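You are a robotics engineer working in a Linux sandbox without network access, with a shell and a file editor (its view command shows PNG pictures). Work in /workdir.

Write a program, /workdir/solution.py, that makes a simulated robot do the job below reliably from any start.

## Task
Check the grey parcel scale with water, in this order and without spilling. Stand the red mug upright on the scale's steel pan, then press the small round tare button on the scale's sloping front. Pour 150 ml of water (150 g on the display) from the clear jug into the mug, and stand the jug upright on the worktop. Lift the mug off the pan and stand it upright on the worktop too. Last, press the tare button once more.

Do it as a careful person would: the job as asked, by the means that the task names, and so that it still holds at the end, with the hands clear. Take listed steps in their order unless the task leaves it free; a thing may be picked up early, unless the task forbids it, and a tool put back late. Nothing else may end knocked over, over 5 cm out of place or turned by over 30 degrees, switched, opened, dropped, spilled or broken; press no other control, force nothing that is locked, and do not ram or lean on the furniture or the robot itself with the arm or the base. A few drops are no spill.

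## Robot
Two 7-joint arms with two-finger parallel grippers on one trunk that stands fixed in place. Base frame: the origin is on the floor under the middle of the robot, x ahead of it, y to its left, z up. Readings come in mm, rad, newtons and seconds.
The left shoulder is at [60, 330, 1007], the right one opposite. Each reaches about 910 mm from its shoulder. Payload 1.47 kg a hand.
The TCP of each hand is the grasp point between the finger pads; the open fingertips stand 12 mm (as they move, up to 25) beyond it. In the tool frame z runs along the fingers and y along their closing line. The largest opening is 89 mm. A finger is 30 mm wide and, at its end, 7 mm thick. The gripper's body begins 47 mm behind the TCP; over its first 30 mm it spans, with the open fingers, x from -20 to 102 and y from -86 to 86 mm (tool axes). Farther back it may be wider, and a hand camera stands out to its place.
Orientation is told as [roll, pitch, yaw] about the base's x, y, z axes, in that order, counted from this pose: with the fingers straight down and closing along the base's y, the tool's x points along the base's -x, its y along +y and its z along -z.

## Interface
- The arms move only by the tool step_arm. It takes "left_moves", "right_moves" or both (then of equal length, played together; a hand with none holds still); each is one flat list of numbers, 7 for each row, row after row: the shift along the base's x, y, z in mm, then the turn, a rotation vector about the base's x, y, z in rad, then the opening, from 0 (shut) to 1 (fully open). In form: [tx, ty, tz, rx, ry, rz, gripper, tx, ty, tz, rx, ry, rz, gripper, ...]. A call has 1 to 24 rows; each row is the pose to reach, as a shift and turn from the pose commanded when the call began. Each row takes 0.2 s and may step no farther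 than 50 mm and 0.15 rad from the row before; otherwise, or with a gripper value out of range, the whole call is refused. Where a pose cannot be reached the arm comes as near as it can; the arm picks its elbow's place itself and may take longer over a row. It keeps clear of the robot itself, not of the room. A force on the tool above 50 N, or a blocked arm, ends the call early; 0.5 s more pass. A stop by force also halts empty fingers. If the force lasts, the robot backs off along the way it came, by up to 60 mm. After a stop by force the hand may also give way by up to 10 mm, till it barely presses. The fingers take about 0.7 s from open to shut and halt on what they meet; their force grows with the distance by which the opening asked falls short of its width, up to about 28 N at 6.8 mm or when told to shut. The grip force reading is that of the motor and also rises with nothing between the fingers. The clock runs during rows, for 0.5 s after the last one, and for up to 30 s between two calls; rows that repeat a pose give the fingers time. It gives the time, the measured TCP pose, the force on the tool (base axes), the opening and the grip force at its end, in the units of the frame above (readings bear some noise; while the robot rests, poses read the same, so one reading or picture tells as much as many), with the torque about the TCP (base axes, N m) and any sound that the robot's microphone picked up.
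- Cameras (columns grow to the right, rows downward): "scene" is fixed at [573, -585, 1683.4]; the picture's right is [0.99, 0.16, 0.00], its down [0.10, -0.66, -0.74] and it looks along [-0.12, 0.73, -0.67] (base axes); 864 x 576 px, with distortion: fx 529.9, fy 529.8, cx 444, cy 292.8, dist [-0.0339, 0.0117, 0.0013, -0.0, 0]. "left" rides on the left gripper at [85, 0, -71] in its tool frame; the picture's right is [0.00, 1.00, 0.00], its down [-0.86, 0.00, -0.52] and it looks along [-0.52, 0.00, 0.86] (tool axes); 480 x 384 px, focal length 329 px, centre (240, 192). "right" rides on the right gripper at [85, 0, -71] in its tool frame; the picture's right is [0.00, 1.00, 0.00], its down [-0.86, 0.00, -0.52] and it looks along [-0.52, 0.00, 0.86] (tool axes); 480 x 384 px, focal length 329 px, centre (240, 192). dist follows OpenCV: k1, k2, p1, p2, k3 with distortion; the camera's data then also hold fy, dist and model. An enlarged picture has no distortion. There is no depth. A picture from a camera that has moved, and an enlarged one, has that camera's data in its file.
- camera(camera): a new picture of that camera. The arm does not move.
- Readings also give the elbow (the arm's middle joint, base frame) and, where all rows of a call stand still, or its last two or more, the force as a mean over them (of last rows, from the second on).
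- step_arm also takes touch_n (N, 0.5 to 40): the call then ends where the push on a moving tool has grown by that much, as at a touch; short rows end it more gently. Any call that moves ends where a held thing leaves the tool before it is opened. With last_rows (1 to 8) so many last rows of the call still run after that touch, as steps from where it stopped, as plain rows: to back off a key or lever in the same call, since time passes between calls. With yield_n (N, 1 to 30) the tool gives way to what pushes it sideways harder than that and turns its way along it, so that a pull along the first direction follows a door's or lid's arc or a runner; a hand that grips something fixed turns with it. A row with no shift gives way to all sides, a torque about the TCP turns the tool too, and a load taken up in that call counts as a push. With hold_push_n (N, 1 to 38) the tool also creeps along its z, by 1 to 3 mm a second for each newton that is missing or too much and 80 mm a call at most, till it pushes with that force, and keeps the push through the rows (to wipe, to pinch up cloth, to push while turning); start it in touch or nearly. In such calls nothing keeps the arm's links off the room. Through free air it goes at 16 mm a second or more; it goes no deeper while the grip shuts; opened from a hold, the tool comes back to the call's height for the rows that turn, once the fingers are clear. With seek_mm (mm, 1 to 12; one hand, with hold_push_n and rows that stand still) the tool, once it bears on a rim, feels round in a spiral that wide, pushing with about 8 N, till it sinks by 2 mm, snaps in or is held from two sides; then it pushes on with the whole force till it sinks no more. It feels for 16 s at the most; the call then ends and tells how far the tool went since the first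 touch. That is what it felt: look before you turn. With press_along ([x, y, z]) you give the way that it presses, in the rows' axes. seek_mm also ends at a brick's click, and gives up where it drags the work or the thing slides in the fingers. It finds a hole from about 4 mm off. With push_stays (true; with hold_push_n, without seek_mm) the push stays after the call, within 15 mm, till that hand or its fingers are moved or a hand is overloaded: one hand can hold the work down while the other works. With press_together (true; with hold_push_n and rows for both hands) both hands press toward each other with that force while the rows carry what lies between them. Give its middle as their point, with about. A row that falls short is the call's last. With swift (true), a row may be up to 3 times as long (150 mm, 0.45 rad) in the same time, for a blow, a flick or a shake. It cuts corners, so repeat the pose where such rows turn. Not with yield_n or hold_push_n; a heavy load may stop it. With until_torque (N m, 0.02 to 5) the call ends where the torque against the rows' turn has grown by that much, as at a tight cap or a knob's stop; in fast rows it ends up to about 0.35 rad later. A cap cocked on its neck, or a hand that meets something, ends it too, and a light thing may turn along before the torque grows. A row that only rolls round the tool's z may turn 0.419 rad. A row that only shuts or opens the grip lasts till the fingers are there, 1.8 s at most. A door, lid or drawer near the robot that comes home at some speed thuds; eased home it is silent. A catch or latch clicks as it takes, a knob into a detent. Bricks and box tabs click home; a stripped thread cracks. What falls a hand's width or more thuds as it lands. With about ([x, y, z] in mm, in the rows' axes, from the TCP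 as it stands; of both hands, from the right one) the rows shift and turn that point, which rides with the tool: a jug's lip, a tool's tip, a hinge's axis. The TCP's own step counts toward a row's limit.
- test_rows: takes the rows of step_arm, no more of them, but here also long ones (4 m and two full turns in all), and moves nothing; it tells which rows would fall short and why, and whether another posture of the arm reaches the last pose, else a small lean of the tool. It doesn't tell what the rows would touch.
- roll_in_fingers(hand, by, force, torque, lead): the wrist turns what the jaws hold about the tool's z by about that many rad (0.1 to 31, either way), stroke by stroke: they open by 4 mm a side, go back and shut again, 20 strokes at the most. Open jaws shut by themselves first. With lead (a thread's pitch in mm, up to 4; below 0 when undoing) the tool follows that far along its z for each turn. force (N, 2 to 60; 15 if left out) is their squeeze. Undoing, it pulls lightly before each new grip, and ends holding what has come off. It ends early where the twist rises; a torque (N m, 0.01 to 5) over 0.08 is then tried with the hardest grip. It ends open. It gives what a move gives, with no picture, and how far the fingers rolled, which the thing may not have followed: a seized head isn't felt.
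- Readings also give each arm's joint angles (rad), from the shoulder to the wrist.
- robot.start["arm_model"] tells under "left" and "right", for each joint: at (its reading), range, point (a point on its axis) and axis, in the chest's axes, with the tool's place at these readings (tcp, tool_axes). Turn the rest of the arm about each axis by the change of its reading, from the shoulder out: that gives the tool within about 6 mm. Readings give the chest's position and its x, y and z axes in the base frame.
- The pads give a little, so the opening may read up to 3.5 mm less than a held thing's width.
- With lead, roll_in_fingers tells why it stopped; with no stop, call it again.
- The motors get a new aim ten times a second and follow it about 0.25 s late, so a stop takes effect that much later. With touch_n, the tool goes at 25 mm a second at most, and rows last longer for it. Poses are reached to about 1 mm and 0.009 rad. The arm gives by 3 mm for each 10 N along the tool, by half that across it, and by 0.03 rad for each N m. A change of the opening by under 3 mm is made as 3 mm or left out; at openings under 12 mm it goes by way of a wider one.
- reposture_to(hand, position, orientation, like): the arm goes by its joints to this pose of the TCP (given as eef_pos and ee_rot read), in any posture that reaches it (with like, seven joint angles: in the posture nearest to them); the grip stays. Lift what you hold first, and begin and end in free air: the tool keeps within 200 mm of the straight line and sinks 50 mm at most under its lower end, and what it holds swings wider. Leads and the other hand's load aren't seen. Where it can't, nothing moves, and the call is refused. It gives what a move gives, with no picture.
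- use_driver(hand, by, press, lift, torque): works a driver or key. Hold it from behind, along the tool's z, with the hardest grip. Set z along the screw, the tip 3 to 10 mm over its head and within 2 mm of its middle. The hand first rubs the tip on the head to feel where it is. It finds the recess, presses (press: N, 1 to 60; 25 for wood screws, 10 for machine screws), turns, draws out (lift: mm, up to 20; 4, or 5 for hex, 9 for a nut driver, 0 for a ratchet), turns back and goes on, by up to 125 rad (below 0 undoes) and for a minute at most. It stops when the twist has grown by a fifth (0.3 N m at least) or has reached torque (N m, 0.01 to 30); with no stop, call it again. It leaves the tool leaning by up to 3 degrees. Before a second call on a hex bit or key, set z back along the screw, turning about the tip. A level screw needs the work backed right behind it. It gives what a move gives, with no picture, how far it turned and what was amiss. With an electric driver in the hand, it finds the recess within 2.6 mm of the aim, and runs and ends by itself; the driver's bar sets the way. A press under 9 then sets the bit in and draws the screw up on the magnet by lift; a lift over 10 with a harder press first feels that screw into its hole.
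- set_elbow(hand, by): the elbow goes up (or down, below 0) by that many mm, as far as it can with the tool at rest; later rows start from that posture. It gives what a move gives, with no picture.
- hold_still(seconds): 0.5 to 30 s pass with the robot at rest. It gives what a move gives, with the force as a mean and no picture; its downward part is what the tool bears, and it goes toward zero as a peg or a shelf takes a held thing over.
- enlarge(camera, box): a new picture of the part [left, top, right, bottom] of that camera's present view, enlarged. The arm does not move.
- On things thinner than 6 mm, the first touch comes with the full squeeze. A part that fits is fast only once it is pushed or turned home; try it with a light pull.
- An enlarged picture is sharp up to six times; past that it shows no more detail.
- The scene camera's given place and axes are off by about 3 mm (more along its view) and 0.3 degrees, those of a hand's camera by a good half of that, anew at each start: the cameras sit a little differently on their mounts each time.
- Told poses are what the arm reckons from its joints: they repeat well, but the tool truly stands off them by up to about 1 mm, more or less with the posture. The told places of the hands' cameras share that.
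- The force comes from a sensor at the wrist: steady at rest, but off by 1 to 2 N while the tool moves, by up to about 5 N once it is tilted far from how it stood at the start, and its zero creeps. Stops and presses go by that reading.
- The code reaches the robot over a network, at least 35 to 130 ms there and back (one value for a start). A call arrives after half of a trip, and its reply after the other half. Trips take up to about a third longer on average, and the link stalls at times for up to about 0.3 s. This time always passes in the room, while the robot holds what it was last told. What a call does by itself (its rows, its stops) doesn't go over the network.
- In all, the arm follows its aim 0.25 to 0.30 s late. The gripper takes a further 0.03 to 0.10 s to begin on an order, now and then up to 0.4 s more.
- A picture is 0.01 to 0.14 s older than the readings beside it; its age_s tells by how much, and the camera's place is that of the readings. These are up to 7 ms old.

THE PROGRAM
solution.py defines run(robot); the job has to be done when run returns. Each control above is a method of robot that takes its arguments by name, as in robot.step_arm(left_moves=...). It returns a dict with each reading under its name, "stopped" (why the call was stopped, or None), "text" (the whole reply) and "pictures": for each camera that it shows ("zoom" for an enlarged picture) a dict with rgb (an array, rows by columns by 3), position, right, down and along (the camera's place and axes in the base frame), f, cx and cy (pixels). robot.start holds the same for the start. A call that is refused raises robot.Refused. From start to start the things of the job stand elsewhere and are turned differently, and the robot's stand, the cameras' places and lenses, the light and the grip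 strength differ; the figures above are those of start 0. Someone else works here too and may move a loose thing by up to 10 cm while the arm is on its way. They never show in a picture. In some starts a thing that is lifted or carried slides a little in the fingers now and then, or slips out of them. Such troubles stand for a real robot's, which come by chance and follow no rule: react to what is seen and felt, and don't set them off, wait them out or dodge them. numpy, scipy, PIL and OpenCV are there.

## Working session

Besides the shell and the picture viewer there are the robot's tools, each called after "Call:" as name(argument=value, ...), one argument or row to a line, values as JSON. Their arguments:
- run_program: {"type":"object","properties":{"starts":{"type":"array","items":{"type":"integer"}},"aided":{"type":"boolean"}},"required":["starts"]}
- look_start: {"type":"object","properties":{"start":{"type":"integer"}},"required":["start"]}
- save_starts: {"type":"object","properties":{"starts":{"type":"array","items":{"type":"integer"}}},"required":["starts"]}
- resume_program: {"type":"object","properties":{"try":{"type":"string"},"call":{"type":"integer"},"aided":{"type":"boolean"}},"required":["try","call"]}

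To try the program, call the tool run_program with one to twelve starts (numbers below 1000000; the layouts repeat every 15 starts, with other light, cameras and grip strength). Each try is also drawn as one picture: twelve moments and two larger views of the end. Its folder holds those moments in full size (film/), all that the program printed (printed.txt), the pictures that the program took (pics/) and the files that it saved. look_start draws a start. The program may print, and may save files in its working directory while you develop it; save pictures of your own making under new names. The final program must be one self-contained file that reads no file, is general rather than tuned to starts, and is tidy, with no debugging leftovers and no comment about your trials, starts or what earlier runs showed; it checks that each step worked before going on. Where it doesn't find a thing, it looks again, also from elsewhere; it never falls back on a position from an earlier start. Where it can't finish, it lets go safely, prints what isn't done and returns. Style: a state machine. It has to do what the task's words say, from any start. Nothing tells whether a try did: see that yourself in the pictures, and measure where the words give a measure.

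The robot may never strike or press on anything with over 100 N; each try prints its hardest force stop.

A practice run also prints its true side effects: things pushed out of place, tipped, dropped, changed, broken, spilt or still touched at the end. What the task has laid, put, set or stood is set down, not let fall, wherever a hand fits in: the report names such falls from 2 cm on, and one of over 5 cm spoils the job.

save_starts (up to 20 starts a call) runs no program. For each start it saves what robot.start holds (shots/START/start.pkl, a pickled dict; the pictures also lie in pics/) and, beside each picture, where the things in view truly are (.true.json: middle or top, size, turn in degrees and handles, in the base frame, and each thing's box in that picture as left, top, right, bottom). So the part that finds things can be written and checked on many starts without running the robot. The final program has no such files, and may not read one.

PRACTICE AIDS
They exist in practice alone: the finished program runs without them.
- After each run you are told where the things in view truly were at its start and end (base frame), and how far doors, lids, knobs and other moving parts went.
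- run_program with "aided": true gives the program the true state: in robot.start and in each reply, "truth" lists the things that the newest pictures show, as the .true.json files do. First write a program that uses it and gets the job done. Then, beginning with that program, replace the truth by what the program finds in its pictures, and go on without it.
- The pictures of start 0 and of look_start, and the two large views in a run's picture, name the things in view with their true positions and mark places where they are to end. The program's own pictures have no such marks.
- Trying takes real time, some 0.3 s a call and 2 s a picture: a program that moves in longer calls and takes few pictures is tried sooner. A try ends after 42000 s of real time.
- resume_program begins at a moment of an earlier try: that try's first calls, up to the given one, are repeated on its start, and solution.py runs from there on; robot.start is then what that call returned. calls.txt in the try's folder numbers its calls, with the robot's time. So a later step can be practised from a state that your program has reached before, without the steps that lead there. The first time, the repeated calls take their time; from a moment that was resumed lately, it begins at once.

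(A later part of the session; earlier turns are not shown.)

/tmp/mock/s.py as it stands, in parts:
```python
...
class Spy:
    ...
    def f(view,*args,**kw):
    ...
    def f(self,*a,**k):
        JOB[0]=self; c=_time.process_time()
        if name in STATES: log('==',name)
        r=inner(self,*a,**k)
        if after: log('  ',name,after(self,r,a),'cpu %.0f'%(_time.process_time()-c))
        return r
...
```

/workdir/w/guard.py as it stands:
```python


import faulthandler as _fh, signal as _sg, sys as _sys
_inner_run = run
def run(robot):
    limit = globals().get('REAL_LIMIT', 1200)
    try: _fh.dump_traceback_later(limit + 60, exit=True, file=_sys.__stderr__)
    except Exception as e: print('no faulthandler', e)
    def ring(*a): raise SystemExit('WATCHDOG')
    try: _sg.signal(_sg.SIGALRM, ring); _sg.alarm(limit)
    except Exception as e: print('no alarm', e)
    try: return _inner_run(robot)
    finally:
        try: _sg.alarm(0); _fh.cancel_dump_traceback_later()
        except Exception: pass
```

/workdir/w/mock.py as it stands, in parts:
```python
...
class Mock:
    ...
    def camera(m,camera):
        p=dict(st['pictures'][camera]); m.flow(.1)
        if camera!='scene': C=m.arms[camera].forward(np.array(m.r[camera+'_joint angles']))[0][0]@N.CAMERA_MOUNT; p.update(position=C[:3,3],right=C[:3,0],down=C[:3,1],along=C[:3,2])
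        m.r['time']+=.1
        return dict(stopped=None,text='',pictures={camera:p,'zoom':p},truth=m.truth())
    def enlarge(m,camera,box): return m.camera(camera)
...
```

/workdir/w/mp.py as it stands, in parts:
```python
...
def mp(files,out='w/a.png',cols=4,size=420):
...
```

```bash
cd /workdir; cat src/d_ways.py
```

```text
# ---------------------------------------------------------------- the ways of doing each step

HANDLE_OPENING, LOOSE_OPENING, RIM_OPENING = 44, 38, 36
STAND_OFF = 100
JUG_PITCHES = (4, 14, 23, 32)       # degrees by which the hand on the jug's handle may point down
FINGERTIP = 25                      # how far the shut fingertips stand beyond the TCP
POUR_BEGIN, POUR_END = 52, 92       # tilts (degrees) between which the spout has to be over the mug


def back_off(T, distance):
    return T @ shift(0, 0, -distance)


def raised(T, height):
    return shift(0, 0, height) @ T


def at_height(T, z):
    return raised(T, z - T[2, 3])


def lowest(T, name):
    return (apply(T, BALLS[name][:, :3])[:, 2] - BALLS[name][:, 3]).min()


def mug_grasp(heading, pitch, camera, place):
    """The tool's pose in the mug's frame. It points along the heading, which is counted from the mug's handle."""
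    return turn(Z, heading) @ shift(place) @ turn(Y, pitch) @ facing(X, camera * Z, (-3, 0, 0))


def upright_grasps(mug, outward):
    """Grasps with their opening and cost: across the body, or on the rim where that can't be done."""
    for (pitch, camera), swing in itertools.product(((15, 1), (30, 1), (45, 1), (60, 1), (72, 1), (84, 1), (75, -1)),
                                                    range(-90, 91, 15)):
        heading = wrap(outward + swing - heading_of(mug))
        cost = abs(swing) / 200 + abs(pitch - 55) / 60
        # The mug's handle has to be beyond the fingers, or under a steep hand.
        if abs(heading) < 57 or (pitch >= 45 and abs(heading) > 125 + max(0, 72 - pitch) / 2):
            yield mug_grasp(heading, pitch, camera, (MUG_HEIGHT - 20) * Z), FULL_OPENING, cost
        for side in (1, -1):
            if pitch >= 60 and abs(wrap(heading + 90 * side)) > 55:
                rim = (0, side * (MUG_RADIUS - 2), MUG_HEIGHT - 10)
                yield mug_grasp(heading, pitch, camera, rim), RIM_OPENING, cost + 1.5


def fallen_grasps(mug, room, righting):
    """Grasps from above on a fallen mug's body or handle; with righting, only those with which it can be stood up."""
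    def room_gap(grasp):
        return room.gap(carry_balls(mug @ grasp, FINGER_CORNERS)[None], ("mug",))[0]

    outline = np.vstack([MUG_HANDLE, circle(MUG_RADIUS, 0, 12), circle(MUG_RADIUS, MUG_HEIGHT, 12)])
    pitches = (0, 10, 20, 32, 45, 60) if righting else (-45, -32, -20, -10, 0, 10, 20, 32, 45)
    for pitch, camera in itertools.product(pitches, (1,) if righting else (1, -1)):
        grasp = mug_grasp(180, pitch, camera, (-67, 0, 62))
        if mug[2] @ grasp[:, 2] < -0.3 and room_gap(grasp) > 3:
            yield grasp, HANDLE_OPENING, 2.5
        for heading in range(-180, 180, 7):
            for height in (52, 52 + pitch / 3, 52 + pitch / 2):
                grasp = mug_grasp(heading, pitch, camera, height * Z)
                p = apply(inv(grasp), outline)
                p[:, 1] = np.abs(p[:, 1])
                handle_gap = box_gap(p[:len(MUG_HANDLE)], *FINGER_BOX).min() - 6
                if mug[2] @ grasp[:, 2] < -0.6 and handle_gap > 3 and box_gap(p, *PALM_BOX).min() > 5:
                    gap = min(handle_gap, room_gap(grasp))
                    if gap > 3:
                        yield grasp, FULL_OPENING, 8 / gap + abs(pitch - 20) / 60
                        break


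def grounds_of(room, mug):
    """What the mug rests on, or may."""
    if has_fallen(mug):
        return "worktop", "scale", "beside"
    return ("scale",) if mug[2, 3] > room.worktop + PAN_HEIGHT / 2 else ("worktop",)


def mug_taking(arm, room, righting):
    """Ways to get hold of the mug. Round a fallen one, the fingers come close to what it rests on."""
    mug = room.things["mug"]
    if has_fallen(mug):
        grasps, touches = fallen_grasps(mug, room, righting), ("mug", *grounds_of(room, mug))
    else:
        grasps, touches = upright_grasps(mug, bearing(mug[:3, 3] - arm.shoulder)), ("mug",)
    ways = []
    for grasp, opening, cost in grasps:
        take, entry = mug @ grasp, back_off(mug @ grasp, STAND_OFF)
        legs = {"enter": Leg([entry], opening=opening), "reach": Leg(line(entry, take, 3), None, touches, opening)}
        ways.append(Way(legs, cost, take=take, held=inv(grasp), opening=opening))
    return ways


def stood_mugs(arm, taken, spot):
    """Upright poses on the spot, with the hand pointing away from its shoulder, and their costs."""
    heading = bearing(taken.held[2, :3])
    return [(standing(spot, bearing(spot - arm.shoulder) + swing - heading), abs(swing) / 200)
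            for swing in (-45, -22, 0, 22, 45)]


def laid_mugs(arm, taken, spot):
    """Lying poses on the spot, with the handle down on the same side as now, and their costs."""
    lying = turn(Y, 90) @ turn(Z, 65 * np.sign((taken.take @ taken.held)[2, 1])) @ shift(-MUG_MIDDLE)
    return [(standing(spot + MUG_RADIUS * Z, azimuth) @ lying, 0) for azimuth in range(0, 360, 30)]


def mug_carrying(room, taken, ends):
    """The ways that go on from a hold on the mug to one of the ends (pose, cost)."""
    take, held, opening = taken.take, taken.held, taken.opening
    load, grip = ("mug", held), opening - 12
    ways = []
    for end, cost in ends:
        put = end @ inv(held)
        up, over = raised(take, 38), raised(put, 38)
        low, high = (up, over) if up[2, 3] < over[2, 3] else (over, up)
        across = np.cross(Z, unit(high[:3, 3] - low[:3, 3] + 1e-3 * X))
        straight = line(low, high, 4)[0]
        routes = ((0, 0, 38), (0.25, 0, 30), (0.25, 55, 30), (0.25, -55, 30), (0, 0, 135))
        for part, bow, clearance in ((0.25, 0, -60), (0, 0, 38)) if has_fallen(end) else routes:
            via = shift(bow * across) @ (straight if part else low)
            via = raised(via, room.worktop + PAN_HEIGHT + clearance - lowest(via @ held, "mug"))
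            ground = ("worktop",) if has_fallen(end) else grounds_of(room, end)
            legs = {"lift": Leg(line(take, up, 1), load, grounds_of(room, take @ held), grip),
                    "carry": Leg(line(up, via, 6) + line(via, over, 6), load, (), grip),
                    "lower": Leg(line(over, put, 1), load, ground, grip),
                    "leave": Leg(line(put, back_off(put, STAND_OFF), 2), None, ("mug",), opening)}
            ways.append(Way({**taken.legs, **legs}, taken.plain_cost + cost + clearance / 150 + part,
                            take=take, put=put, held=held, opening=opening))
    return ways


def jug_grasp(side, pitch):
    """The tool's pose in the jug's frame: from one side, one finger through the handle's loop, camera up."""
    return facing([0, side * np.cos(np.radians(pitch)), -np.sin(np.radians(pitch))], Z, HANDLE_BAR)


def tilted_jug(heading, tilt):
    return turn(Z, heading) @ turn(Y, -tilt)


def pouring_jug(mug, heading, tilt, spare=0):
    """The jug's pose with its lip just over the mug, a little short of the middle, and its foot clear of the pan."""
    jug = tilted_jug(heading, tilt)
    lip = apply(mug, MUG_HEIGHT * Z) + apply(turn(Z, heading), [12, 0, 21 + spare])
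    jug = shift(lip - apply(jug, LIP)) @ jug
    return raised(jug, max(0, mug[2, 3] + 25 + spare - lowest(jug, "jug")))


def jug_carry(a, b, turn_by, n):
    """Poses of the jug from a to b; its heading changes by turn_by and its handle goes straight."""
    heading, tilt, last_tilt = heading_of(a), lean_of(a), lean_of(b)
    first, last = apply(a, HANDLE_BAR), apply(b, HANDLE_BAR)
    poses = []
    for k in np.arange(1, n + 1) / n:
        jug = tilted_jug(heading + k * turn_by, tilt + k * (last_tilt - tilt))
        poses.append(shift(first + k * (last - first) - apply(jug, HANDLE_BAR)) @ jug)
    return poses


def carried_jug(foot, heading, level, tilt=20):
    """The jug over the place of its foot, tilted so that it wrenches less at the fingers."""
    jug = shift(foot) @ tilted_jug(heading, tilt)
    jug = shift((apply(standing(foot, heading), 110 * Z) - apply(jug, 110 * Z)) * [1, 1, 0]) @ jug
    return raised(jug, level - lowest(jug, "jug"))


def hand_swing(arm, jug, side):
    """By how many degrees the hand on the jug's handle points away from the arm's own direction."""
    return wrap(heading_of(jug) + 90 * side - bearing(apply(jug, HANDLE_BAR) - arm.shoulder))


def jug_taking(jug, grasp, up, touches=("worktop",)):
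    take = jug @ grasp
    return {"enter": Leg([back_off(take, STAND_OFF)], opening=HANDLE_OPENING),
            "reach": Leg(line(back_off(take, STAND_OFF), take, 3), None, ("jug",), HANDLE_OPENING),
            "lift": Leg([T @ grasp for T in jug_carry(jug, up, 0, 5)], ("jug", inv(grasp)), touches, 18)}


def jug_shifting(room, spots):
    """Ways to lift the jug over a mug's height and to stand it on one of the spots (place, cost)."""
    jug, level = room.things["jug"], room.worktop + MUG_HEIGHT + 25
    ways = []
    for side, pitch, (spot, cost), turn_by in itertools.product((1, -1), JUG_PITCHES, spots, range(-135, 136, 45)):
        grasp, end = jug_grasp(side, pitch), standing(spot, heading_of(jug) + turn_by)
        up, over = (carried_jug(T[:3, 3], heading_of(T), level) for T in (jug, end))
        load, put = ("jug", inv(grasp)), end @ grasp
        legs = {**jug_taking(jug, grasp, up, ("worktop", "mug")),
                "shift": Leg([T @ grasp for T in jug_carry(up, over, turn_by, 8)], load, opening=18),
                "lower": Leg([T @ grasp for T in jug_carry(over, end, 0, 4)], load, ("worktop",), 18),
                "leave": Leg(line(put, back_off(put, STAND_OFF), 2), None, ("jug",), HANDLE_OPENING)}
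        ways.append(Way(legs, cost + abs(pitch - 12) / 12 + abs(turn_by) / 90, take=jug @ grasp, put=put,
                        held=inv(grasp), opening=HANDLE_OPENING))
    return ways


def pour_legs(arm, up, mug, grasp, side, heading):
    """From the lifted jug to the end of the pour."""
    load = ("jug", inv(grasp))
    ready = pouring_jug(mug, heading, 35, spare=25)
    turn_by = wrap(heading - heading_of(up))
    if abs(hand_swing(arm, up, side) + turn_by) > 200:
        turn_by -= 360 * np.sign(turn_by)
    tilting = [pouring_jug(mug, heading, tilt, spare=20 * (tilt < POUR_BEGIN))
               for tilt in np.linspace(43, POUR_END, 7)]
    return {"carry": Leg([T @ grasp for T in jug_carry(up, ready, turn_by, 14)], load, opening=18),
            "pour": Leg([T @ grasp for T in tilting], load, ("mug", "scale"), 18)}


def pour_ways(arm, room, eye):
    """Ways to take the jug by its handle and to pour into the mug, best with the jug's mouth toward the eye."""
    jug, mug = room.things["jug"], room.things["mug"]
    outward = bearing(mug[:3, 3] - arm.shoulder)
    ways = []
    for side, pitch, clearance in itertools.product((1, -1), JUG_PITCHES, (50, 140)):
        grasp = jug_grasp(side, pitch)
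        up = carried_jug(jug[:3, 3], heading_of(jug), room.worktop + PAN_HEIGHT + clearance)
        taking = jug_taking(jug, grasp, up)
        for swing in range(-75, 76, 15):
            heading = outward + swing - 90 * side
            unwatched = squareness(pouring_jug(mug, heading, 60), eye) < 0.45
            ways.append(Way({**taking, **pour_legs(arm, up, mug, grasp, side, heading)},
                            clearance / 200 + abs(pitch - 12) / 12 + unwatched, take=jug @ grasp, held=inv(grasp),
                            heading=heading, opening=HANDLE_OPENING))
    return ways


def press_ways(scale):
    """Ways to press the tare button with the shut fingertips, square to it or with their leading edge."""
    button, normal = apply(scale, BUTTON), scale[:3, :3] @ SLOPE
    ways = []
    for lean, toward, spin in itertools.product((0, 14, 26, 36), range(0, 360, 45), range(0, 360, 30)):
        if lean == 0 and toward:
            continue
        tip = facing(-normal, scale[:3, 1], button) @ turn(Z, toward) @ turn(Y, lean) @ turn(Z, spin - toward)
        edge = np.tanh(-8 * normal @ tip[:3, :2]) * [12, 4.5]
        press = tip @ shift(*-edge, -FINGERTIP)
        poised = shift(15 * normal) @ press
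        entry = back_off(poised, 80)
        legs = {"enter": Leg([entry], opening=0), "press": Leg([*line(entry, poised, 2), press], None, ("scale",), 0)}
        ways.append(Way(legs, lean / 10, press=press, opening=0))
    return ways


def look_ways(room, points, toward, distances, skip=(), cone=50):
    """Poses from which a hand's camera sees the points, from about the direction toward."""
    points = np.atleast_2d(points)
    middle = (points.min(0) + points.max(0)) / 2
    ways = []
    for azimuth, elevation, distance in itertools.product(range(0, 360, 18), (8, 22, 36, 50, 64, 78), distances):
        direction = apply(turn(Z, azimuth) @ turn(Y, -elevation), X)
        off = np.degrees(np.arccos(np.clip(direction @ unit(toward), -1, 1)))
        if off > cone:
            continue
        eye = middle + distance * direction
        rays = (eye + np.linspace(0.05, 0.86, 18)[:, None, None] * (points - eye)).reshape(1, -1, 3)
        sight = room.gap(np.concatenate([rays, np.zeros((1, rays.shape[1], 1))], -1), skip)[0]
        if sight < 8:
            continue
        for roll in (0, 180):
            # Aiming a little low in the picture keeps the points clear of the fingers.
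            camera = facing(-direction, np.cross(Z, -direction), eye) @ turn(Z, roll) @ turn(X, -7)
            seen = apply(inv(camera), points)
            u, v = (seen[:, :2] / seen[:, 2:]).T
            if np.abs(u).max() < 0.64 and v.min() > -0.52 and np.all(v < np.where(np.abs(u) < 0.26, 0.5, 0.13)):
                cost = (off / 35) ** 2 + distance / 350 + max(0, 1 - sight / 35)
                ways.append(Way({"enter": Leg([camera @ inv(CAMERA_MOUNT)])}, cost))
    return ways


def rest_ways(arm):
    """Poses beside the robot, out of the other arm's way."""
    out = np.sign(arm.shoulder[1])
    return [Way({"enter": Leg([shift(arm.shoulder + [x, out * y, 290]) @ turn(Z, out * yaw) @ pose(FINGERS_DOWN)])},
                abs(x - 200) / 100 + abs(y - 120) / 100)
            for x, y, yaw in itertools.product((120, 200, 280), (0, 120, 220), (0, 90, 180))]
```

```bash
cd /workdir; cat w/cfg.py w/shadow.py w/build.sh w/mockall.sh w/mp.py; ls w; ls runs/041_start412 runs/041_start412/film; ls runs/041_start412/pics | tail -40
```

```text
REAL_LIMIT=9000; DRY=False; WATCH_POUR=False
USE_TRUTH=set()


# ================= development only: logging, saved views, truth in place of the finders
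import pickle, time as _time, traceback
from scipy.optimize import least_squares
np.set_printoptions(precision=1,suppress=True,linewidth=220)
TRUTH={}; FRESH={}; COUNT=[0]; JOB=[None]; T0=_time.time()
def dirv(deg): a=np.radians(deg); return np.array([np.cos(a),np.sin(a),0])
class Spy:
    def __init__(s,robot): s.r=robot; s.start=robot.start; s.Refused=robot.Refused; s.note(robot.start); s.t=0
    def note(s,r):
        FRESH.clear()
        for t in r.get('truth',[]): TRUTH[t['name']]=t; FRESH[t['name']]=t
    def __getattr__(s,n):
        def call(**k):
            try: r=getattr(s.r,n)(**k)
            except s.Refused as e: log('REFUSED',n,e); raise
            if n in('camera','enlarge'): s.note(r)
            if r.get('stopped'): log('  stop:',re.sub('the force on the tool changed.*','touch',r['stopped'])[:90])
            for l in r['text'].split('\n'):
                if l.startswith('heard'): log('  ',l)
            if n=='reposture_to':
                d=np.abs(np.subtract(r[k['hand']+'_joint angles'],k['like'])).max(); log('  reposture',k['hand'],'off by %.2f'%d)
            return r
        return call
def log(*a): print('[%6.1f|%4.0f]'%(JOB[0].rig.reading['time'] if JOB[0] else 0,_time.time()-T0),*a,flush=True)
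def true_scale():
    if 'parcel scale pan' in TRUTH: p=TRUTH['parcel scale pan']; return standing(p['top'],p['yaw'])
def true_thing(name,src=None):
    t=(TRUTH if src is None else src).get({'mug':'mug','jug':'water jug'}[name])
    if t is None: return None
    return standing(np.array(t['centre'])-{'mug':19,'jug':24}[name]*dirv(t['yaw'])-[0,0,{'mug':47.3,'jug':105}[name]],t['yaw'])
def true_held(guess):
    j=TRUTH['water jug']
    def res(x):
        T=pose(rotation(x[:3])@guess[:3,:3],guess[:3,3]+x[3:])
        return np.r_[apply(T,[24,0,105])-j['centre'],apply(T,[104.5,0,134])-j['handles'][0],lean_of(T)-j['tilt'],wrap(bearing(T[:3,0])-j['yaw'])*np.cos(np.radians(j['tilt']))]
    x=least_squares(res,np.zeros(6)+1e-3).x; return pose(rotation(x[:3])@guess[:3,:3],guess[:3,3]+x[3:])
def pack(v):
    d=dict(v.__dict__); d['layers']={}; d['rgb']=cv2.imencode('.png',v.rgb)[1]; return d
def shadow(name,truth):
    real=globals().get(name)
    def f(view,*args,**kw):
        args=(*args,*kw.values())
        try: t=truth(view,*args) if TRUTH else None
        except Exception: t=None
        COUNT[0]+=1
        pickle.dump(dict(name=name,views=[pack(view)],args=args,truth=t,fresh=dict(FRESH),scene_error=JOB[0].eyes.scene_error.copy(),corrected=True),open(f'v{COUNT[0]:03d}_{name}.pkl','wb'))
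        c=_time.process_time(); got=t if name in USE_TRUTH else real(view,*args); c=_time.process_time()-c
        msg='None' if got is None else str(got if np.ndim(got)<2 else got[:3,3])+(' %.0f'%heading_of(got)+' LYING'*has_fallen(got)*(name=='find_mug') if np.ndim(got)==2 else '')
        if got is not None and t is not None and name not in USE_TRUTH:
            P={'find_held_jug':LIP}.get(name,np.zeros(3))
            msg+=' ERR '+(str(got-t) if np.ndim(got)<2 else str(apply(got,P)-apply(t,P))+' %.1f deg'%np.degrees(np.linalg.norm(step_between(got,t)[1])))
        if name=='find_held_jug' and got is not None:
            D=inv(JOB[0].rig.tool(JOB[0].busy)@JOB[0].way.held)@got; msg+=f' tilt {lean_of(got):.1f} in hand {np.degrees(cv2.Rodrigues(D[:3,:3])[0].ravel())} bar {apply(D,HANDLE_BAR)-HANDLE_BAR}'
        log(f'  v{COUNT[0]}',name,view.camera,msg,'%.1fs'%c)
        return got
    globals()[name]=f
shadow('find_mug',lambda v,*a:true_thing('mug'))
shadow('find_jug',lambda v,*a:true_thing('jug'))
shadow('find_scale',lambda v,*a:true_scale())
shadow('find_button',lambda v,S:np.array(TRUTH['parcel scale tare button']['handles'][0]))
shadow('find_held_jug',lambda v,g:true_held(g))
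_read=read_display
def read_display(view,scale):
    g=_read(view,scale); COUNT[0]+=1
    if g is None or COUNT[0]%4==0: pickle.dump(dict(name='read_display',views=[pack(view)],args=(scale,),truth=g),open(f'v{COUNT[0]:03d}_read_display.pkl','wb'))
    j=JOB[0]; extra=''
    if j.load=='jug' and j.held is not None:
        J=j.load_pose(); F=j.rig.read(j.busy,'contact_force'); M=j.rig.read(j.busy,'wrist_torque'); H=turn(Z,-j.way.heading)
        extra='tilt %.2f  Fz %.1f M %s'%(lean_of(J),F[2],apply(H,M)*1000)
        if 'water jug' in FRESH: extra+=' lip %s'%apply(H,apply(true_held(J),LIP)-apply(true_thing('mug'),MUG_HEIGHT*Z))
    log(f'  v{COUNT[0]} display',view.camera,g,extra); return g
def traced(name,after=None):
    inner=getattr(Job,name)
    def f(self,*a,**k):
        JOB[0]=self; c=_time.process_time()
        if name in STATES: log('==',name)
        r=inner(self,*a,**k)
        if after: log('  ',name,after(self,r,a),'cpu %.0f'%(_time.process_time()-c))
        return r
    setattr(Job,name,f)
for _n in STATES: traced(_n)
traced('begin',lambda j,w,a:f"{w.hand} cost {w.cost:.1f} open {w.opening} pitch {90-lean_of(j.rig.aim[w.hand]@turn(X,180)):.0f} heading {getattr(w,'heading',0):.0f} q {j.rig.joints(w.hand)}")
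def _picked(j,r,a):
    m=f"weight {r:.1f} width {j.rig.width(j.way.hand)} squeeze {j.rig.read(j.way.hand,'finger_force')} M {j.rig.read(j.way.hand,'wrist_torque')*1000}"
    if TRUTH and j.load=='mug':
        j.rig.photograph(j.way.hand)
        if 'mug' in FRESH: m+=f" in hand off by {true_thing('mug')[:3,3]-j.load_pose()[:3,3]} tilt {FRESH['mug']['tilt']}"
    return m
traced('pick_up',_picked)
traced('look_from',lambda j,r,a:r)
traced('refresh_scale',lambda j,r,a:f"{j.scale[:3,3]} {heading_of(j.scale):.1f} lean {lean_of(j.scale):.1f} worktop {j.worktop:.1f} scene_error {j.eyes.scene_error}"+(f" ERR {j.scale[:3,3]-true_scale()[:3,3]} {wrap(heading_of(j.scale)-heading_of(true_scale())):.1f}" if TRUTH else ''))
_release=Job.release
def _rel(self): log('   release F',self.rig.read(self.way.hand,'contact_force'),'unladen %.1f'%self.unladen,'z %.1f'%((self.rig.aim[self.way.hand]@self.way.held)[2,3])); _release(self)
Job.release=_rel
if DRY:
    def _dry(self):
        log('== dry pour; brimming %.0f'%self.brimming); self.glance_at_held_jug(); self.tilt_to(55); self.poured=True; return 'stand_jug'
    Job.pour=_dry
elif WATCH_POUR:
    _tilt=Job.tilt_to; N=[0]
    def _t(self,tilt,degrees=3.0):
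        _tilt(self,tilt,degrees); N[0]+=1
        if N[0]%2==0 and tilt>66:
            held=self.held; self.glance_at_held_jug(); self.held=held
    Job.tilt_to=_t
_job_run=run
def run(robot): return _job_run(Spy(robot))
#!/bin/bash
# development build: sources + extras + real-time watchdog
cd /workdir; cat src/[a-z]_*.py "$@" w/guard.py > solution.py; python3 -m py_compile solution.py && wc -l solution.py
grep -n "^\s*while " solution.py && echo "!!! WHILE LOOP !!!"
exit 0
#!/bin/bash
cd /tmp/mock; cp /workdir/solution.py s.py
for s in ${@:-$(seq 0 14)}; do echo $s; done | OMP_NUM_THREADS=1 xargs -P2 -I{} sh -c 'timeout 200 python3 /workdir/w/mock.py {} s.py > m{}.txt 2>&1'
for s in ${@:-$(seq 0 14)}; do echo "$s: rep $(grep -c reposture m$s.txt) look $(grep look_from m$s.txt | sed 's/.*look_from \(.\).*/\1/' | tr -d '\n') | $(grep begin m$s.txt | head -5| sed 's/.*begin \(.\)[a-z]* cost \([0-9.]*\) open \([0-9]*\) pitch \([-0-9]*\).*/\1\2o\3p\4/' | tr '\n' ' ') | $(grep -v '^\[' m$s.txt | sed 's/The scale is checked./OK/;s/mock ended after//' | uniq | tail -5 | cut -c1-110 | tr '\n' ';')"; done
import sys,glob
from PIL import Image,ImageDraw
def mp(files,out='w/a.png',cols=4,size=420):
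    rows=(len(files)+cols-1)//cols
    W=Image.new('RGB',(cols*size,rows*size))
    for i,f in enumerate(files):
        im=Image.open(f).convert('RGB'); im.thumbnail((size,size)) if max(im.size)>size else None
        k=size/max(im.size); im=im.resize((int(im.width*k),int(im.height*k)))
        ImageDraw.Draw(im).text((3,3),f.split('/')[1][-8:]+' '+f.split('/')[-1],fill=(255,255,0))
        W.paste(im,((i%cols)*size,(i//cols)*size))
    W.save(out)
if __name__=='__main__':
    fs=[]
    for a in sys.argv[1:]:
        r,n=a.split(':')
        for k in n.split(','):
            fs+=glob.glob(f'runs/{r}/pics/{int(k):03d}_*.png')
    mp(fs)
a.png
b.png
bodies.pkl
build.sh
cfg.py
data.py
dev.py
e2.py
e3.py
e4.py
e5.py
e6.py
e7.py
e8.py
ed.py
explore.py
explore2.py
final.py
glyphs.txt
guard.py
lib0.py
lib1.py
mk.py
mock.py
mockall.sh
mont.py
mp.py
pan.py
peek.py
r306.py
resume_head.py
seq.sh
sh2.py
shadow.py
show.py
solution_final_031.py
solution_final_040.py
t_306.py
t_balls.py
t_fb.py
t_fh.py
t_fh2.py
t_fh3.py
t_fh4.py
t_fh5.py
t_fj.py
t_fj2.py
t_fj3.py
t_fj4.py
t_fm.py
t_fm2.py
t_fs.py
t_hang.py
t_jug.py
t_lie.py
t_lie2.py
t_lie3.py
t_lie4.py
t_moved.py
t_mug.py
t_ocr.py
t_ocr2.py
t_off.py
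t_plan.py
t_press.py
t_reg.py
t_relay.py
t_x.py
t_y.py
tools.py
vs.py
runs/041_start412:
calls.txt
film
film.png
pics
printed.txt
solution.py

runs/041_start412/film:
00_0s.png
01_14s.png
02_27s.png
03_51s.png
04_74s.png
05_94s.png
06_121s.png
07_144s.png
08_186s.png
09_251s.png
10_304s.png
11_364s.png
211_left.json
211_left.png
212_zoom.json
212_zoom.png
214_left.json
214_left.png
217_left.json
217_left.png
228_left.json
228_left.png
232_left.json
232_left.png
234_left.json
234_left.png
235_zoom.json
235_zoom.png
240_right.json
240_right.png
241_zoom.json
241_zoom.png
268_right.json
268_right.png
269_zoom.json
269_zoom.png
270_zoom.json
270_zoom.png
274_zoom.json
274_zoom.png
281_zoom.json
281_zoom.png
284_zoom.json
284_zoom.png
287_left.json
287_left.png
288_zoom.json
288_zoom.png
290_left.json
290_left.png
291_zoom.json
291_zoom.png
```

```bash
cd /workdir; python3 w/mp.py 041_start412:211,212,214,217,228,232,234,235; cat runs/041_start412/pics/217_left.json; echo; cat runs/041_start412/pics/228_left.json; echo; cat w/r306.py | head -60; cat w/resume_head.py
```

```text
{"position": [636.3, 361.3, 1170.6], "right": [0.0553, -0.9984, 0.0007], "down": [-0.9036, -0.0497, 0.4256], "along": [-0.4249, -0.0241, -0.9049], "f": 329.1, "cx": 240.0, "cy": 192.0, "age_s": 0.095}
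{"position": [428.5, 134.8, 1272.4], "right": [-0.5858, 0.8105, 0.0004], "down": [0.6809, 0.4919, 0.5427], "along": [0.4396, 0.3182, -0.84], "f": 329.1, "cx": 240.0, "cy": 192.0, "age_s": 0.103}


def run(robot):
    def survey(self):
        self.eyes.mount_errors={h:np.zeros(3) for h in HANDS}
        self.scale=standing([714.1,323.7,1013.4],-44.9); self.worktop=910.4; self.unseen=None
        self.things={'mug':standing([590,40,910.4],152),'jug':standing([377.9,113.2,910.4],5)}; self.measured={'jug'}
        self.mug_home=np.array([594.3,15.3,910.4]); JOB[0]=self
        return 'take_mug'
    Job.survey=survey
    Job.tare=lambda self:'take_jug'
    def aim(self):
        self.carry(self.way.legs["carry"].poses, mm=18, degrees=3); self.poured=True; return 'stand_jug'
    Job.aim=aim
    _after=Job.after_mug; Job.after_mug=lambda self:'clear' if self.poured else 'take_jug'
    _job_run(resumed(robot,306))


def resumed(robot,s):
    st=pickle.load(open(f'/workdir/shots/{s}/start.pkl','rb'))
    robot.start['pictures']=st['pictures']; robot.start.setdefault('arm_model',st['arm_model'])
    return Spy(robot)
```

View /workdir/w/a.png

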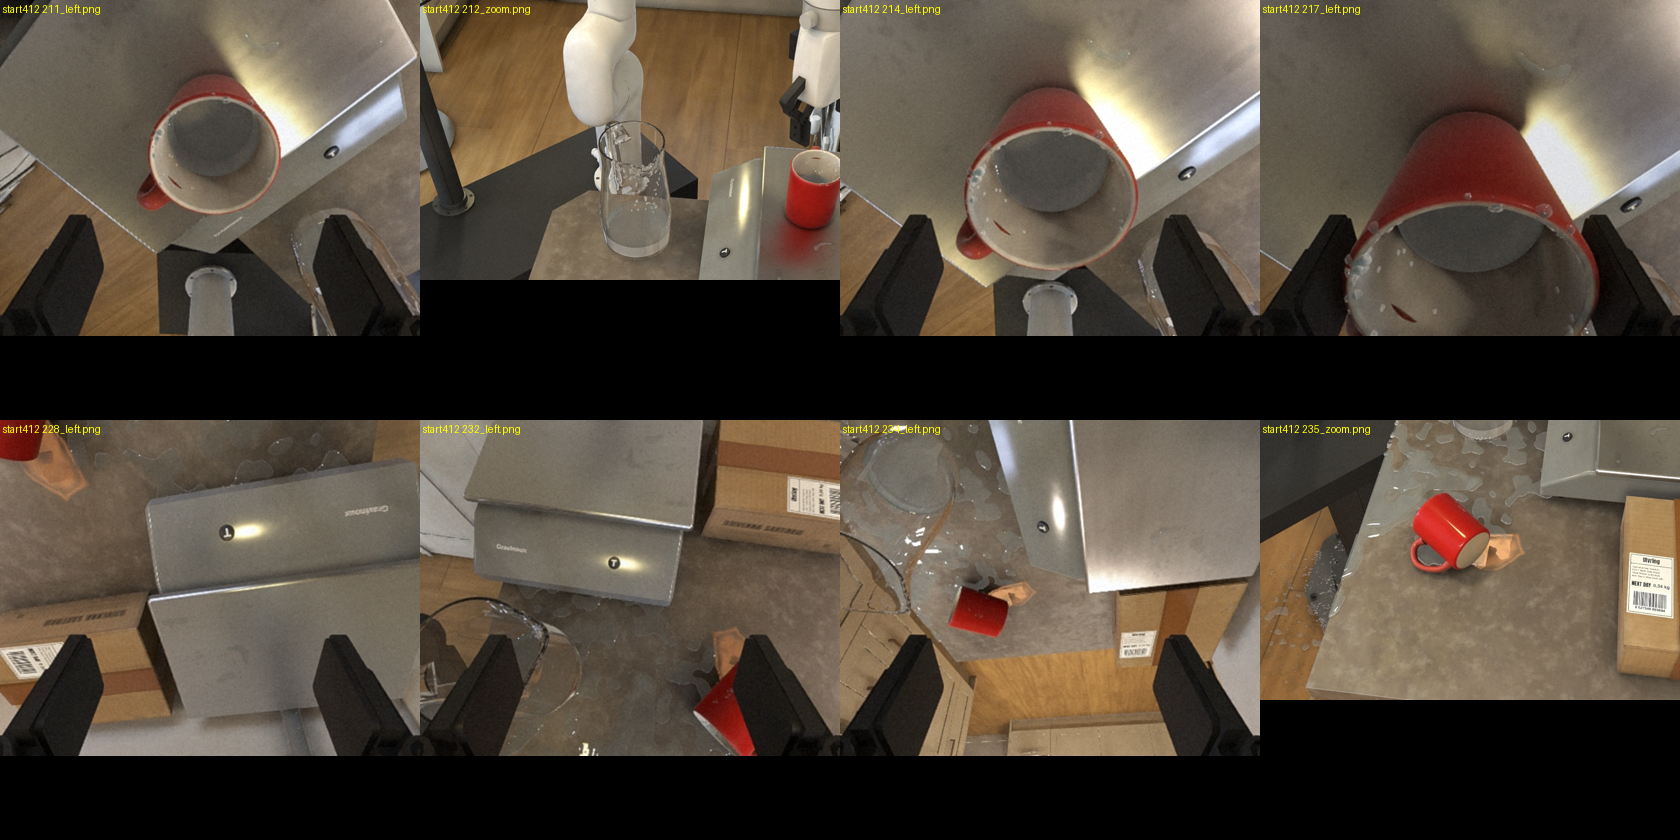

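```bash
cd /workdir; cat > solution.py <<'E'
import numpy as np
def run(robot):
    r=robot.start
    print(r['text'])
    robot.camera(camera='left')
    robot.enlarge(camera='scene',box=[420,60,700,300])
E
grep -n "" runs/041_start409/calls.txt | sed -n 78,165p | awk '{print $1,$2,$4}' | sed 's/^[0-9]*://' | tr '\n' ';'; echo; ls runs/041_start409/pics/*.png | xargs -n1 basename | tr '\n' ' '
```

```text
78 112.0 step_arm;79 116.9 step_arm;80 117.9 hold_still;81 122.2 step_arm;82 122.3 enlarge;83 126.1 step_arm;84 126.2 enlarge;85 126.3 enlarge;86 128.5 step_arm;87 128.5 enlarge;88 128.6 enlarge;89 128.7 enlarge;90 130.3 step_arm;91 130.3 enlarge;92 130.5 enlarge;93 131.2 step_arm;94 131.3 enlarge;95 131.4 enlarge;96 132.2 step_arm;97 132.2 enlarge;98 132.3 enlarge;99 133.1 step_arm;100 133.2 enlarge;101 133.3 enlarge;102 134.1 step_arm;103 134.1 enlarge;104 134.2 enlarge;105 135.0 step_arm;106 135.1 enlarge;107 135.2 enlarge;108 136.0 step_arm;109 136.0 enlarge;110 136.1 enlarge;111 136.9 step_arm;112 137.0 enlarge;113 137.1 enlarge;114 138.0 step_arm;115 138.0 enlarge;116 138.1 enlarge;117 138.9 step_arm;118 138.9 enlarge;119 139.1 enlarge;120 139.8 step_arm;121 139.9 enlarge;122 140.0 enlarge;123 140.8 step_arm;124 140.8 enlarge;125 140.9 enlarge;126 141.7 step_arm;127 141.8 enlarge;128 141.9 enlarge;129 142.7 step_arm;130 142.7 enlarge;131 142.8 enlarge;132 142.8 enlarge;133 142.9 enlarge;134 143.7 step_arm;135 143.7 enlarge;136 143.8 enlarge;137 143.8 enlarge;138 144.6 step_arm;139 144.6 enlarge;140 146.7 step_arm;141 148.3 hold_still;142 148.3 enlarge;143 152.5 step_arm;144 156.9 step_arm;145 160.0 step_arm;146 161.1 hold_still;147 161.8 step_arm;148 162.6 step_arm;149 163.4 step_arm;150 164.1 step_arm;151 164.9 step_arm;152 165.7 step_arm;153 166.4 step_arm;154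 167.2 step_arm;155 168.0 step_arm;156 168.7 step_arm;157 169.6 step_arm;158 170.4 step_arm;159 171.2 step_arm;160 171.9 step_arm;161 172.7 step_arm;162 173.5 step_arm;163 174.9 step_arm;164 175.8 step_arm;165 178.8 step_arm;
000_left.png 000_right.png 000_scene.png 004_scene.png 005_zoom.png 006_scene.png 008_right.png 009_zoom.png 010_zoom.png 012_scene.png 016_left.png 018_left.png 019_zoom.png 020_zoom.png 021_zoom.png 025_left.png 026_zoom.png 028_left.png 031_zoom.png 063_left.png 064_zoom.png 065_zoom.png 069_zoom.png 075_zoom.png 076_zoom.png 080_left.png 081_zoom.png 087_zoom.png 088_zoom.png 091_zoom.png 093_zoom.png 099_zoom.png 102_zoom.png 103_zoom.png 105_zoom.png 106_zoom.png 107_zoom.png 109_zoom.png 110_zoom.png 112_zoom.png 113_zoom.png 115_zoom.png 116_zoom.png 119_zoom.png 120_zoom.png 122_zoom.png 123_zoom.png 125_zoom.png 126_zoom.png 128_zoom.png 129_zoom.png 131_zoom.png 132_zoom.png 134_zoom.png 135_zoom.png 137_zoom.png 138_zoom.png 140_zoom.png 141_zoom.png 144_zoom.png 145_zoom.png 147_zoom.png 148_zoom.png 150_zoom.png 151_zoom.png 152_zoom.png 153_zoom.png 155_zoom.png 156_zoom.png 157_zoom.png 159_zoom.png 163_zoom.png 191_zoom.png 192_zoom.png 198_left.png 199_zoom.png 201_left.png 204_left.png 231_left.png 232_zoom.png 233_zoom.png 236_zoom.png 241_zoom.png 244_zoom.png 245_zoom.png 
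```

Call:
resume_program(
  try="041_start412",
  call=192,
  aided=false,
)

```text
start 412: the program ran to its end; ended at 231 s after 2 calls; force stops 0; side effects: red mug is still touched; picture: runs/042_start412/film.png
truly, at the start (base frame, mm): mug middle [486.0, 33.0, 957.0], turned 145.0 degrees; parcel scale pan top [589.0, 380.0, 1015.0], turned -45.0 degrees; parcel scale tare button middle [516.0, 222.0, 974.0], slid to -0.0 (shut 0.0, open 2.0); water jug middle [332.0, 168.0, 1015.0], turned 163.0 degrees; short worktop top [643.0, 120.0, 910.0], turned 45.0 degrees; parcel scale middle [575.0, 365.0, 1120.0], turned -45.0 degrees
truly, at the end (base frame, mm): mug middle [550.0, 372.0, 1096.0], turned 134.0 degrees; parcel scale pan top [589.0, 380.0, 1015.0], turned -45.0 degrees; parcel scale tare button middle [516.0, 222.0, 974.0], slid to -0.0 (shut 0.0, open 2.0); water jug middle [331.0, 173.0, 1015.0], turned 166.0 degrees; short worktop top [643.0, 120.0, 910.0], turned 45.0 degrees; parcel scale middle [575.0, 365.0, 1120.0], turned -45.0 degrees; parcel middle [828.0, 183.0, 955.0], turned -45.0 degrees
truly, parts that move: parcel scale tare button slides from 0 (shut) to 2 (open) mm: -0 at the start, -0 to 2 on the way, -0 at the end
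time: 230.6
left_eef_pos: [561.4, 358.7, 1126.0]
left_ee_rot: [0.002, 0.105, -3.089]
left_contact_force: [0.3, 0.3, -4.1]
left_mean force: [0.14, 0.38, -4.24]
left_wrist_torque: [-0.05, 0.05, -0.01]
left_gripper_width: 78.1
left_finger_force: 27.5
left_joint angles: [-0.487, 0.01, 0.433, 1.6, -0.003, 1.426, -0.002]
left_elbow: [115.0, 333.9, 1299.0]
right_eef_pos: [259.5, -449.8, 1297.2]
right_ee_rot: [0.008, 0.005, -1.574]
right_contact_force: [0.8, -0.1, -0.3]
right_mean force: [0.78, -0.1, -0.18]
right_wrist_torque: [0.01, 0.12, 0.0]
right_gripper_width: 89.0
right_finger_force: 0.0
right_joint angles: [0.194, -0.541, -0.335, 1.461, -0.202, 2.18, -1.782]
right_elbow: [-42.8, -367.9, 1284.1]
chest position: [-0.0, 0.1, 1007.2]
chest axes: [[1.0, 0.0, -0.0001], [0.0, 1.0, -0.0001], [0.0001, 0.0001, 1.0]]
```

```bash
cd /workdir; cp w/solution_final_040.py solution.py; python3 - <<'E'
import sys; sys.path.insert(0,'w')
from mp import mp
import glob
fs=[f for f in sorted(glob.glob('runs/041_start409/pics/*_zoom.png')) if 102<=int(f.split('/')[-1][:3])<=163]
mp(fs,cols=9,size=200)
E
cat src/k_eyes.py src/g_display.py
```

```text
# ---------------------------------------------------------------- the cameras

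# The outline of a fully open finger as the hand's camera sees it, in the tool's frame.
FINGER_EDGES = [stroke(a, b, 7) for a, b in (
    ((-14.6, -44.5, -14.5), (-15, -44.5, 9)), ((-12, -44.5, 10.2), (11, -44.5, 10.5)),
    ((12.3, -47, 13.3), (12.3, -53.5, 13.3)), ((12.3, -54.2, 12), (12.3, -54.2, -3)),
    ((12.3, -55.3, -7), (12.3, -54.7, -23)))]


def open_fingers(eye):
    return [Curve(points, "dark at left") for edge in FINGER_EDGES for points in (edge, edge[::-1] * [1, -1, 1])]


def mount_error(picture):
    """How far from their true place a hand's camera sees the open fingers, along the tool's axes."""
    view = View(picture)
    view.place = CAMERA_MOUNT
    fingers = settle([view], open_fingers, pose(), pose(), [2.5, 2.5, 2.5, 0, 0, 0], narrowing(3, 0.5, 9))
    return fingers.pose[:3, 3] * (fingers.score > 0.65)


class Eyes:
    """Chooses cameras and takes their pictures, with the cameras' places corrected for how they sit on their mounts."""

    def __init__(self, rig):
        self.rig, self.first = rig, rig.robot.start["pictures"]
        self.mount_errors = {hand: mount_error(self.first[hand]) for hand in HANDS}
        self.scene_error = np.zeros(3)      # learnt from things that a hand's camera has seen as well

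    def wrap_picture(self, camera, picture, blinds=()):
        balls = [self.rig.balls(hand) for hand in HANDS if hand != camera]
        if camera in HANDS:
            balls.append(carry_balls(self.rig.tool(camera), finger_balls(self.rig.width(camera))))
        view = View(picture, camera, np.vstack([*balls, *blinds]))
        error = self.rig.tool(camera)[:3, :3] @ self.mount_errors[camera] if camera in HANDS else self.scene_error
        view.place = shift(-error) @ view.place
        return view

    def outlook(self, camera, blinds=()):
        """What a camera would have in view just now; no picture is taken."""
        view = self.wrap_picture(camera, self.first[camera], blinds)
        if camera in HANDS:
            view.place = self.rig.tool(camera) @ CAMERA_MOUNT
        return view

    def picture(self, camera, middle=None, radius=0, blinds=()):
        """A new picture, enlarged on the ball round middle."""
        view = self.outlook(camera)
        part = 1 if middle is None else max(2 * radius * view.pixels_per_mm(middle) / view.size[1], 1 / 6)
        if part > 0.8:
            return self.wrap_picture(camera, self.rig.photograph(camera), blinds)
        size = np.ceil(view.size * part)
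        corner = np.clip(np.round(view.project(middle) - size / 2), 0, view.size - size)
        box = [int(v) for v in (*corner, *(corner + size))]
        return self.wrap_picture(camera, self.rig.photograph(camera, box), blinds)

    def pictures(self, points, radius, least=0.4, cameras=CAMERAS, blinds=()):
        """Pictures from the cameras that see enough of the points, best first, each taken only when asked for."""
        middle = points.mean(0)
        shares = {camera: self.outlook(camera, blinds).sees(points, spare=-8).mean() for camera in cameras}
        near = {camera: min(self.outlook(camera).pixels_per_mm(middle), 1.0) for camera in cameras}
        for camera in sorted(cameras, key=lambda c: -shares[c] ** 2 * near[c]):
            if shares[camera] >= least:
                yield self.picture(camera, middle, radius, blinds)

    def grams(self, camera, scale):
        return read_display(self.picture(camera, apply(scale, WINDOW), 65), scale)


# ---------------------------------------------------------------- reading the display

GLYPH_NAMES = "0123456789g"
GLYPH_ART = (
    "  +###+  |  .###   |  +###+  |  ++##+  |    +##+ | ####### |  .###+. |.+#++#++.| .+###+. |  +##+.  | .+##+++.",
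    " +#####+ | +####   | ####### | +###### |   .###+ |.####### | +###### |+#######+| ###+### | ######+ | ###+###+",
    " ##. .## |+#+###   |.##. .##.|.##. .##.|   +###+ |.##      | ##+ .#+.|   ...##.|.##. .##.|.##. +## |.##.  ##+",
    ".##   ##.|.. +##   |...   ##.|...   ##.|  .#++#+ |.##      |.##      |     +#+ |.##   ##.|+##   ##.|.##   +#+",
    "+##   ##+|   +##   |     .##.|     +## | .## +#+ |.##+##+. |+#+.+++  |    .##  | ##+ +## |+##   ##+|+##   +#+",
    "+##   ##+|   +##   |    .##+ |   +###. | +#. +#+ |.#######.|+######+ |    ##.  | .#####. |.##. .##+|.##   ##+",
    "+##   ##+|   +##   |   +##+  |   +###+ |.#+  ##+ |.++. .##+|+##. .##.|   .##   | ##++### | +######+|.##. .##+",
    "+##   ##+|   +##   |  +##+   |     .##+|##...##+.|      +#+|+##   ##+|   ##+   |+##   ##+|  +++.+#+| +######+",
    ".##   ##.|   +##   | +##.    |.+.   ##+|#########| ..   +#+|.##   ##+|  .##.   |+#+   +#+|      ##.|  .++.+#+",
    " ##. .## |   +##   |.##+     |+##. .##+|+++++###+|+##. .##+| ##+ .##.|  +##    |+##   ##+|.+#. +## | .+.  ##.",
    " +#####+ |+#######+|+#######+| #######.|     +#+ |.####### | +###### |  +#+    |.###+###.| ######+ | +##++## ",
    "  +###.  |+#######+|+#######+|  +###+. |     +#+ | .+###+  |  .+##+  |  +#+    | .+###+. | .+###.  |  +###+  ",
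)
GLYPHS = np.array([[" .+#".index(c) for row in GLYPH_ART for c in row.split("|")[k]] for k in range(len(GLYPH_NAMES))])
GLYPHS = unit(GLYPHS - GLYPHS.mean(1, keepdims=True))


def glyphs_in(lit, step):
    """The signs in a mask of lit pixels (step mm each), as (sign, middle's column, middle's row) in mm."""
    found = []
    for x, y, width, height, area in cv2.connectedComponentsWithStats(lit.astype(np.uint8))[2][1:]:
        if 2 < height * step < 7 and 4 < width * step < 19 and area > 0.7 * width * height:
            found.append(("-", (x + width / 2) * step, (y + height / 2) * step))
        if not 14 < height * step < 28 or width > 3.3 * height:
            continue
        joined = max(1, round(width / height / 0.77))
        for middle in x + width * (np.arange(joined) + 0.5) / joined:
            cell = cv2.getRectSubPix(lit.astype(np.float32), (round(0.75 * height), int(height)),
                                     (middle - 0.5, y + height / 2 - 0.5))
            cell = cv2.resize(cell, (9, 12), interpolation=cv2.INTER_AREA).ravel()
            likeness = GLYPHS @ unit(cell - cell.mean() + 1e-6)
            second, best = np.sort(likeness)[-2:]
            sure = best > 0.72 and best - second > 0.03
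            found.append((GLYPH_NAMES[likeness.argmax()] if sure else "?", middle * step, (y + height / 2) * step))
    return found


def read_display(view, scale):
    """The grams on the display, or None."""
    step = 0.4
    face = view.flatten("green", apply(scale, WINDOW), scale[:3, 0], -scale[:3, 2], (85, 36), step)
    for threshold in (175, 205, 145, 230, 115):
        signs = glyphs_in(face > threshold, step)
        for _, column, row in (sign for sign in signs if sign[0] == "g"):
            before = sorted((u, sign) for sign, u, v in signs if -85 < u - column < -10 and -11 < v - row < 4)
            text = "".join(sign for _, sign in before)
            spacing = np.diff([u for u, _ in before] + [column])
            if re.fullmatch(r"0|-?[1-9]\d*", text) and spacing[-1] < 31 and np.all(spacing[:-1] < 22):
                return int(text)
    return None
```

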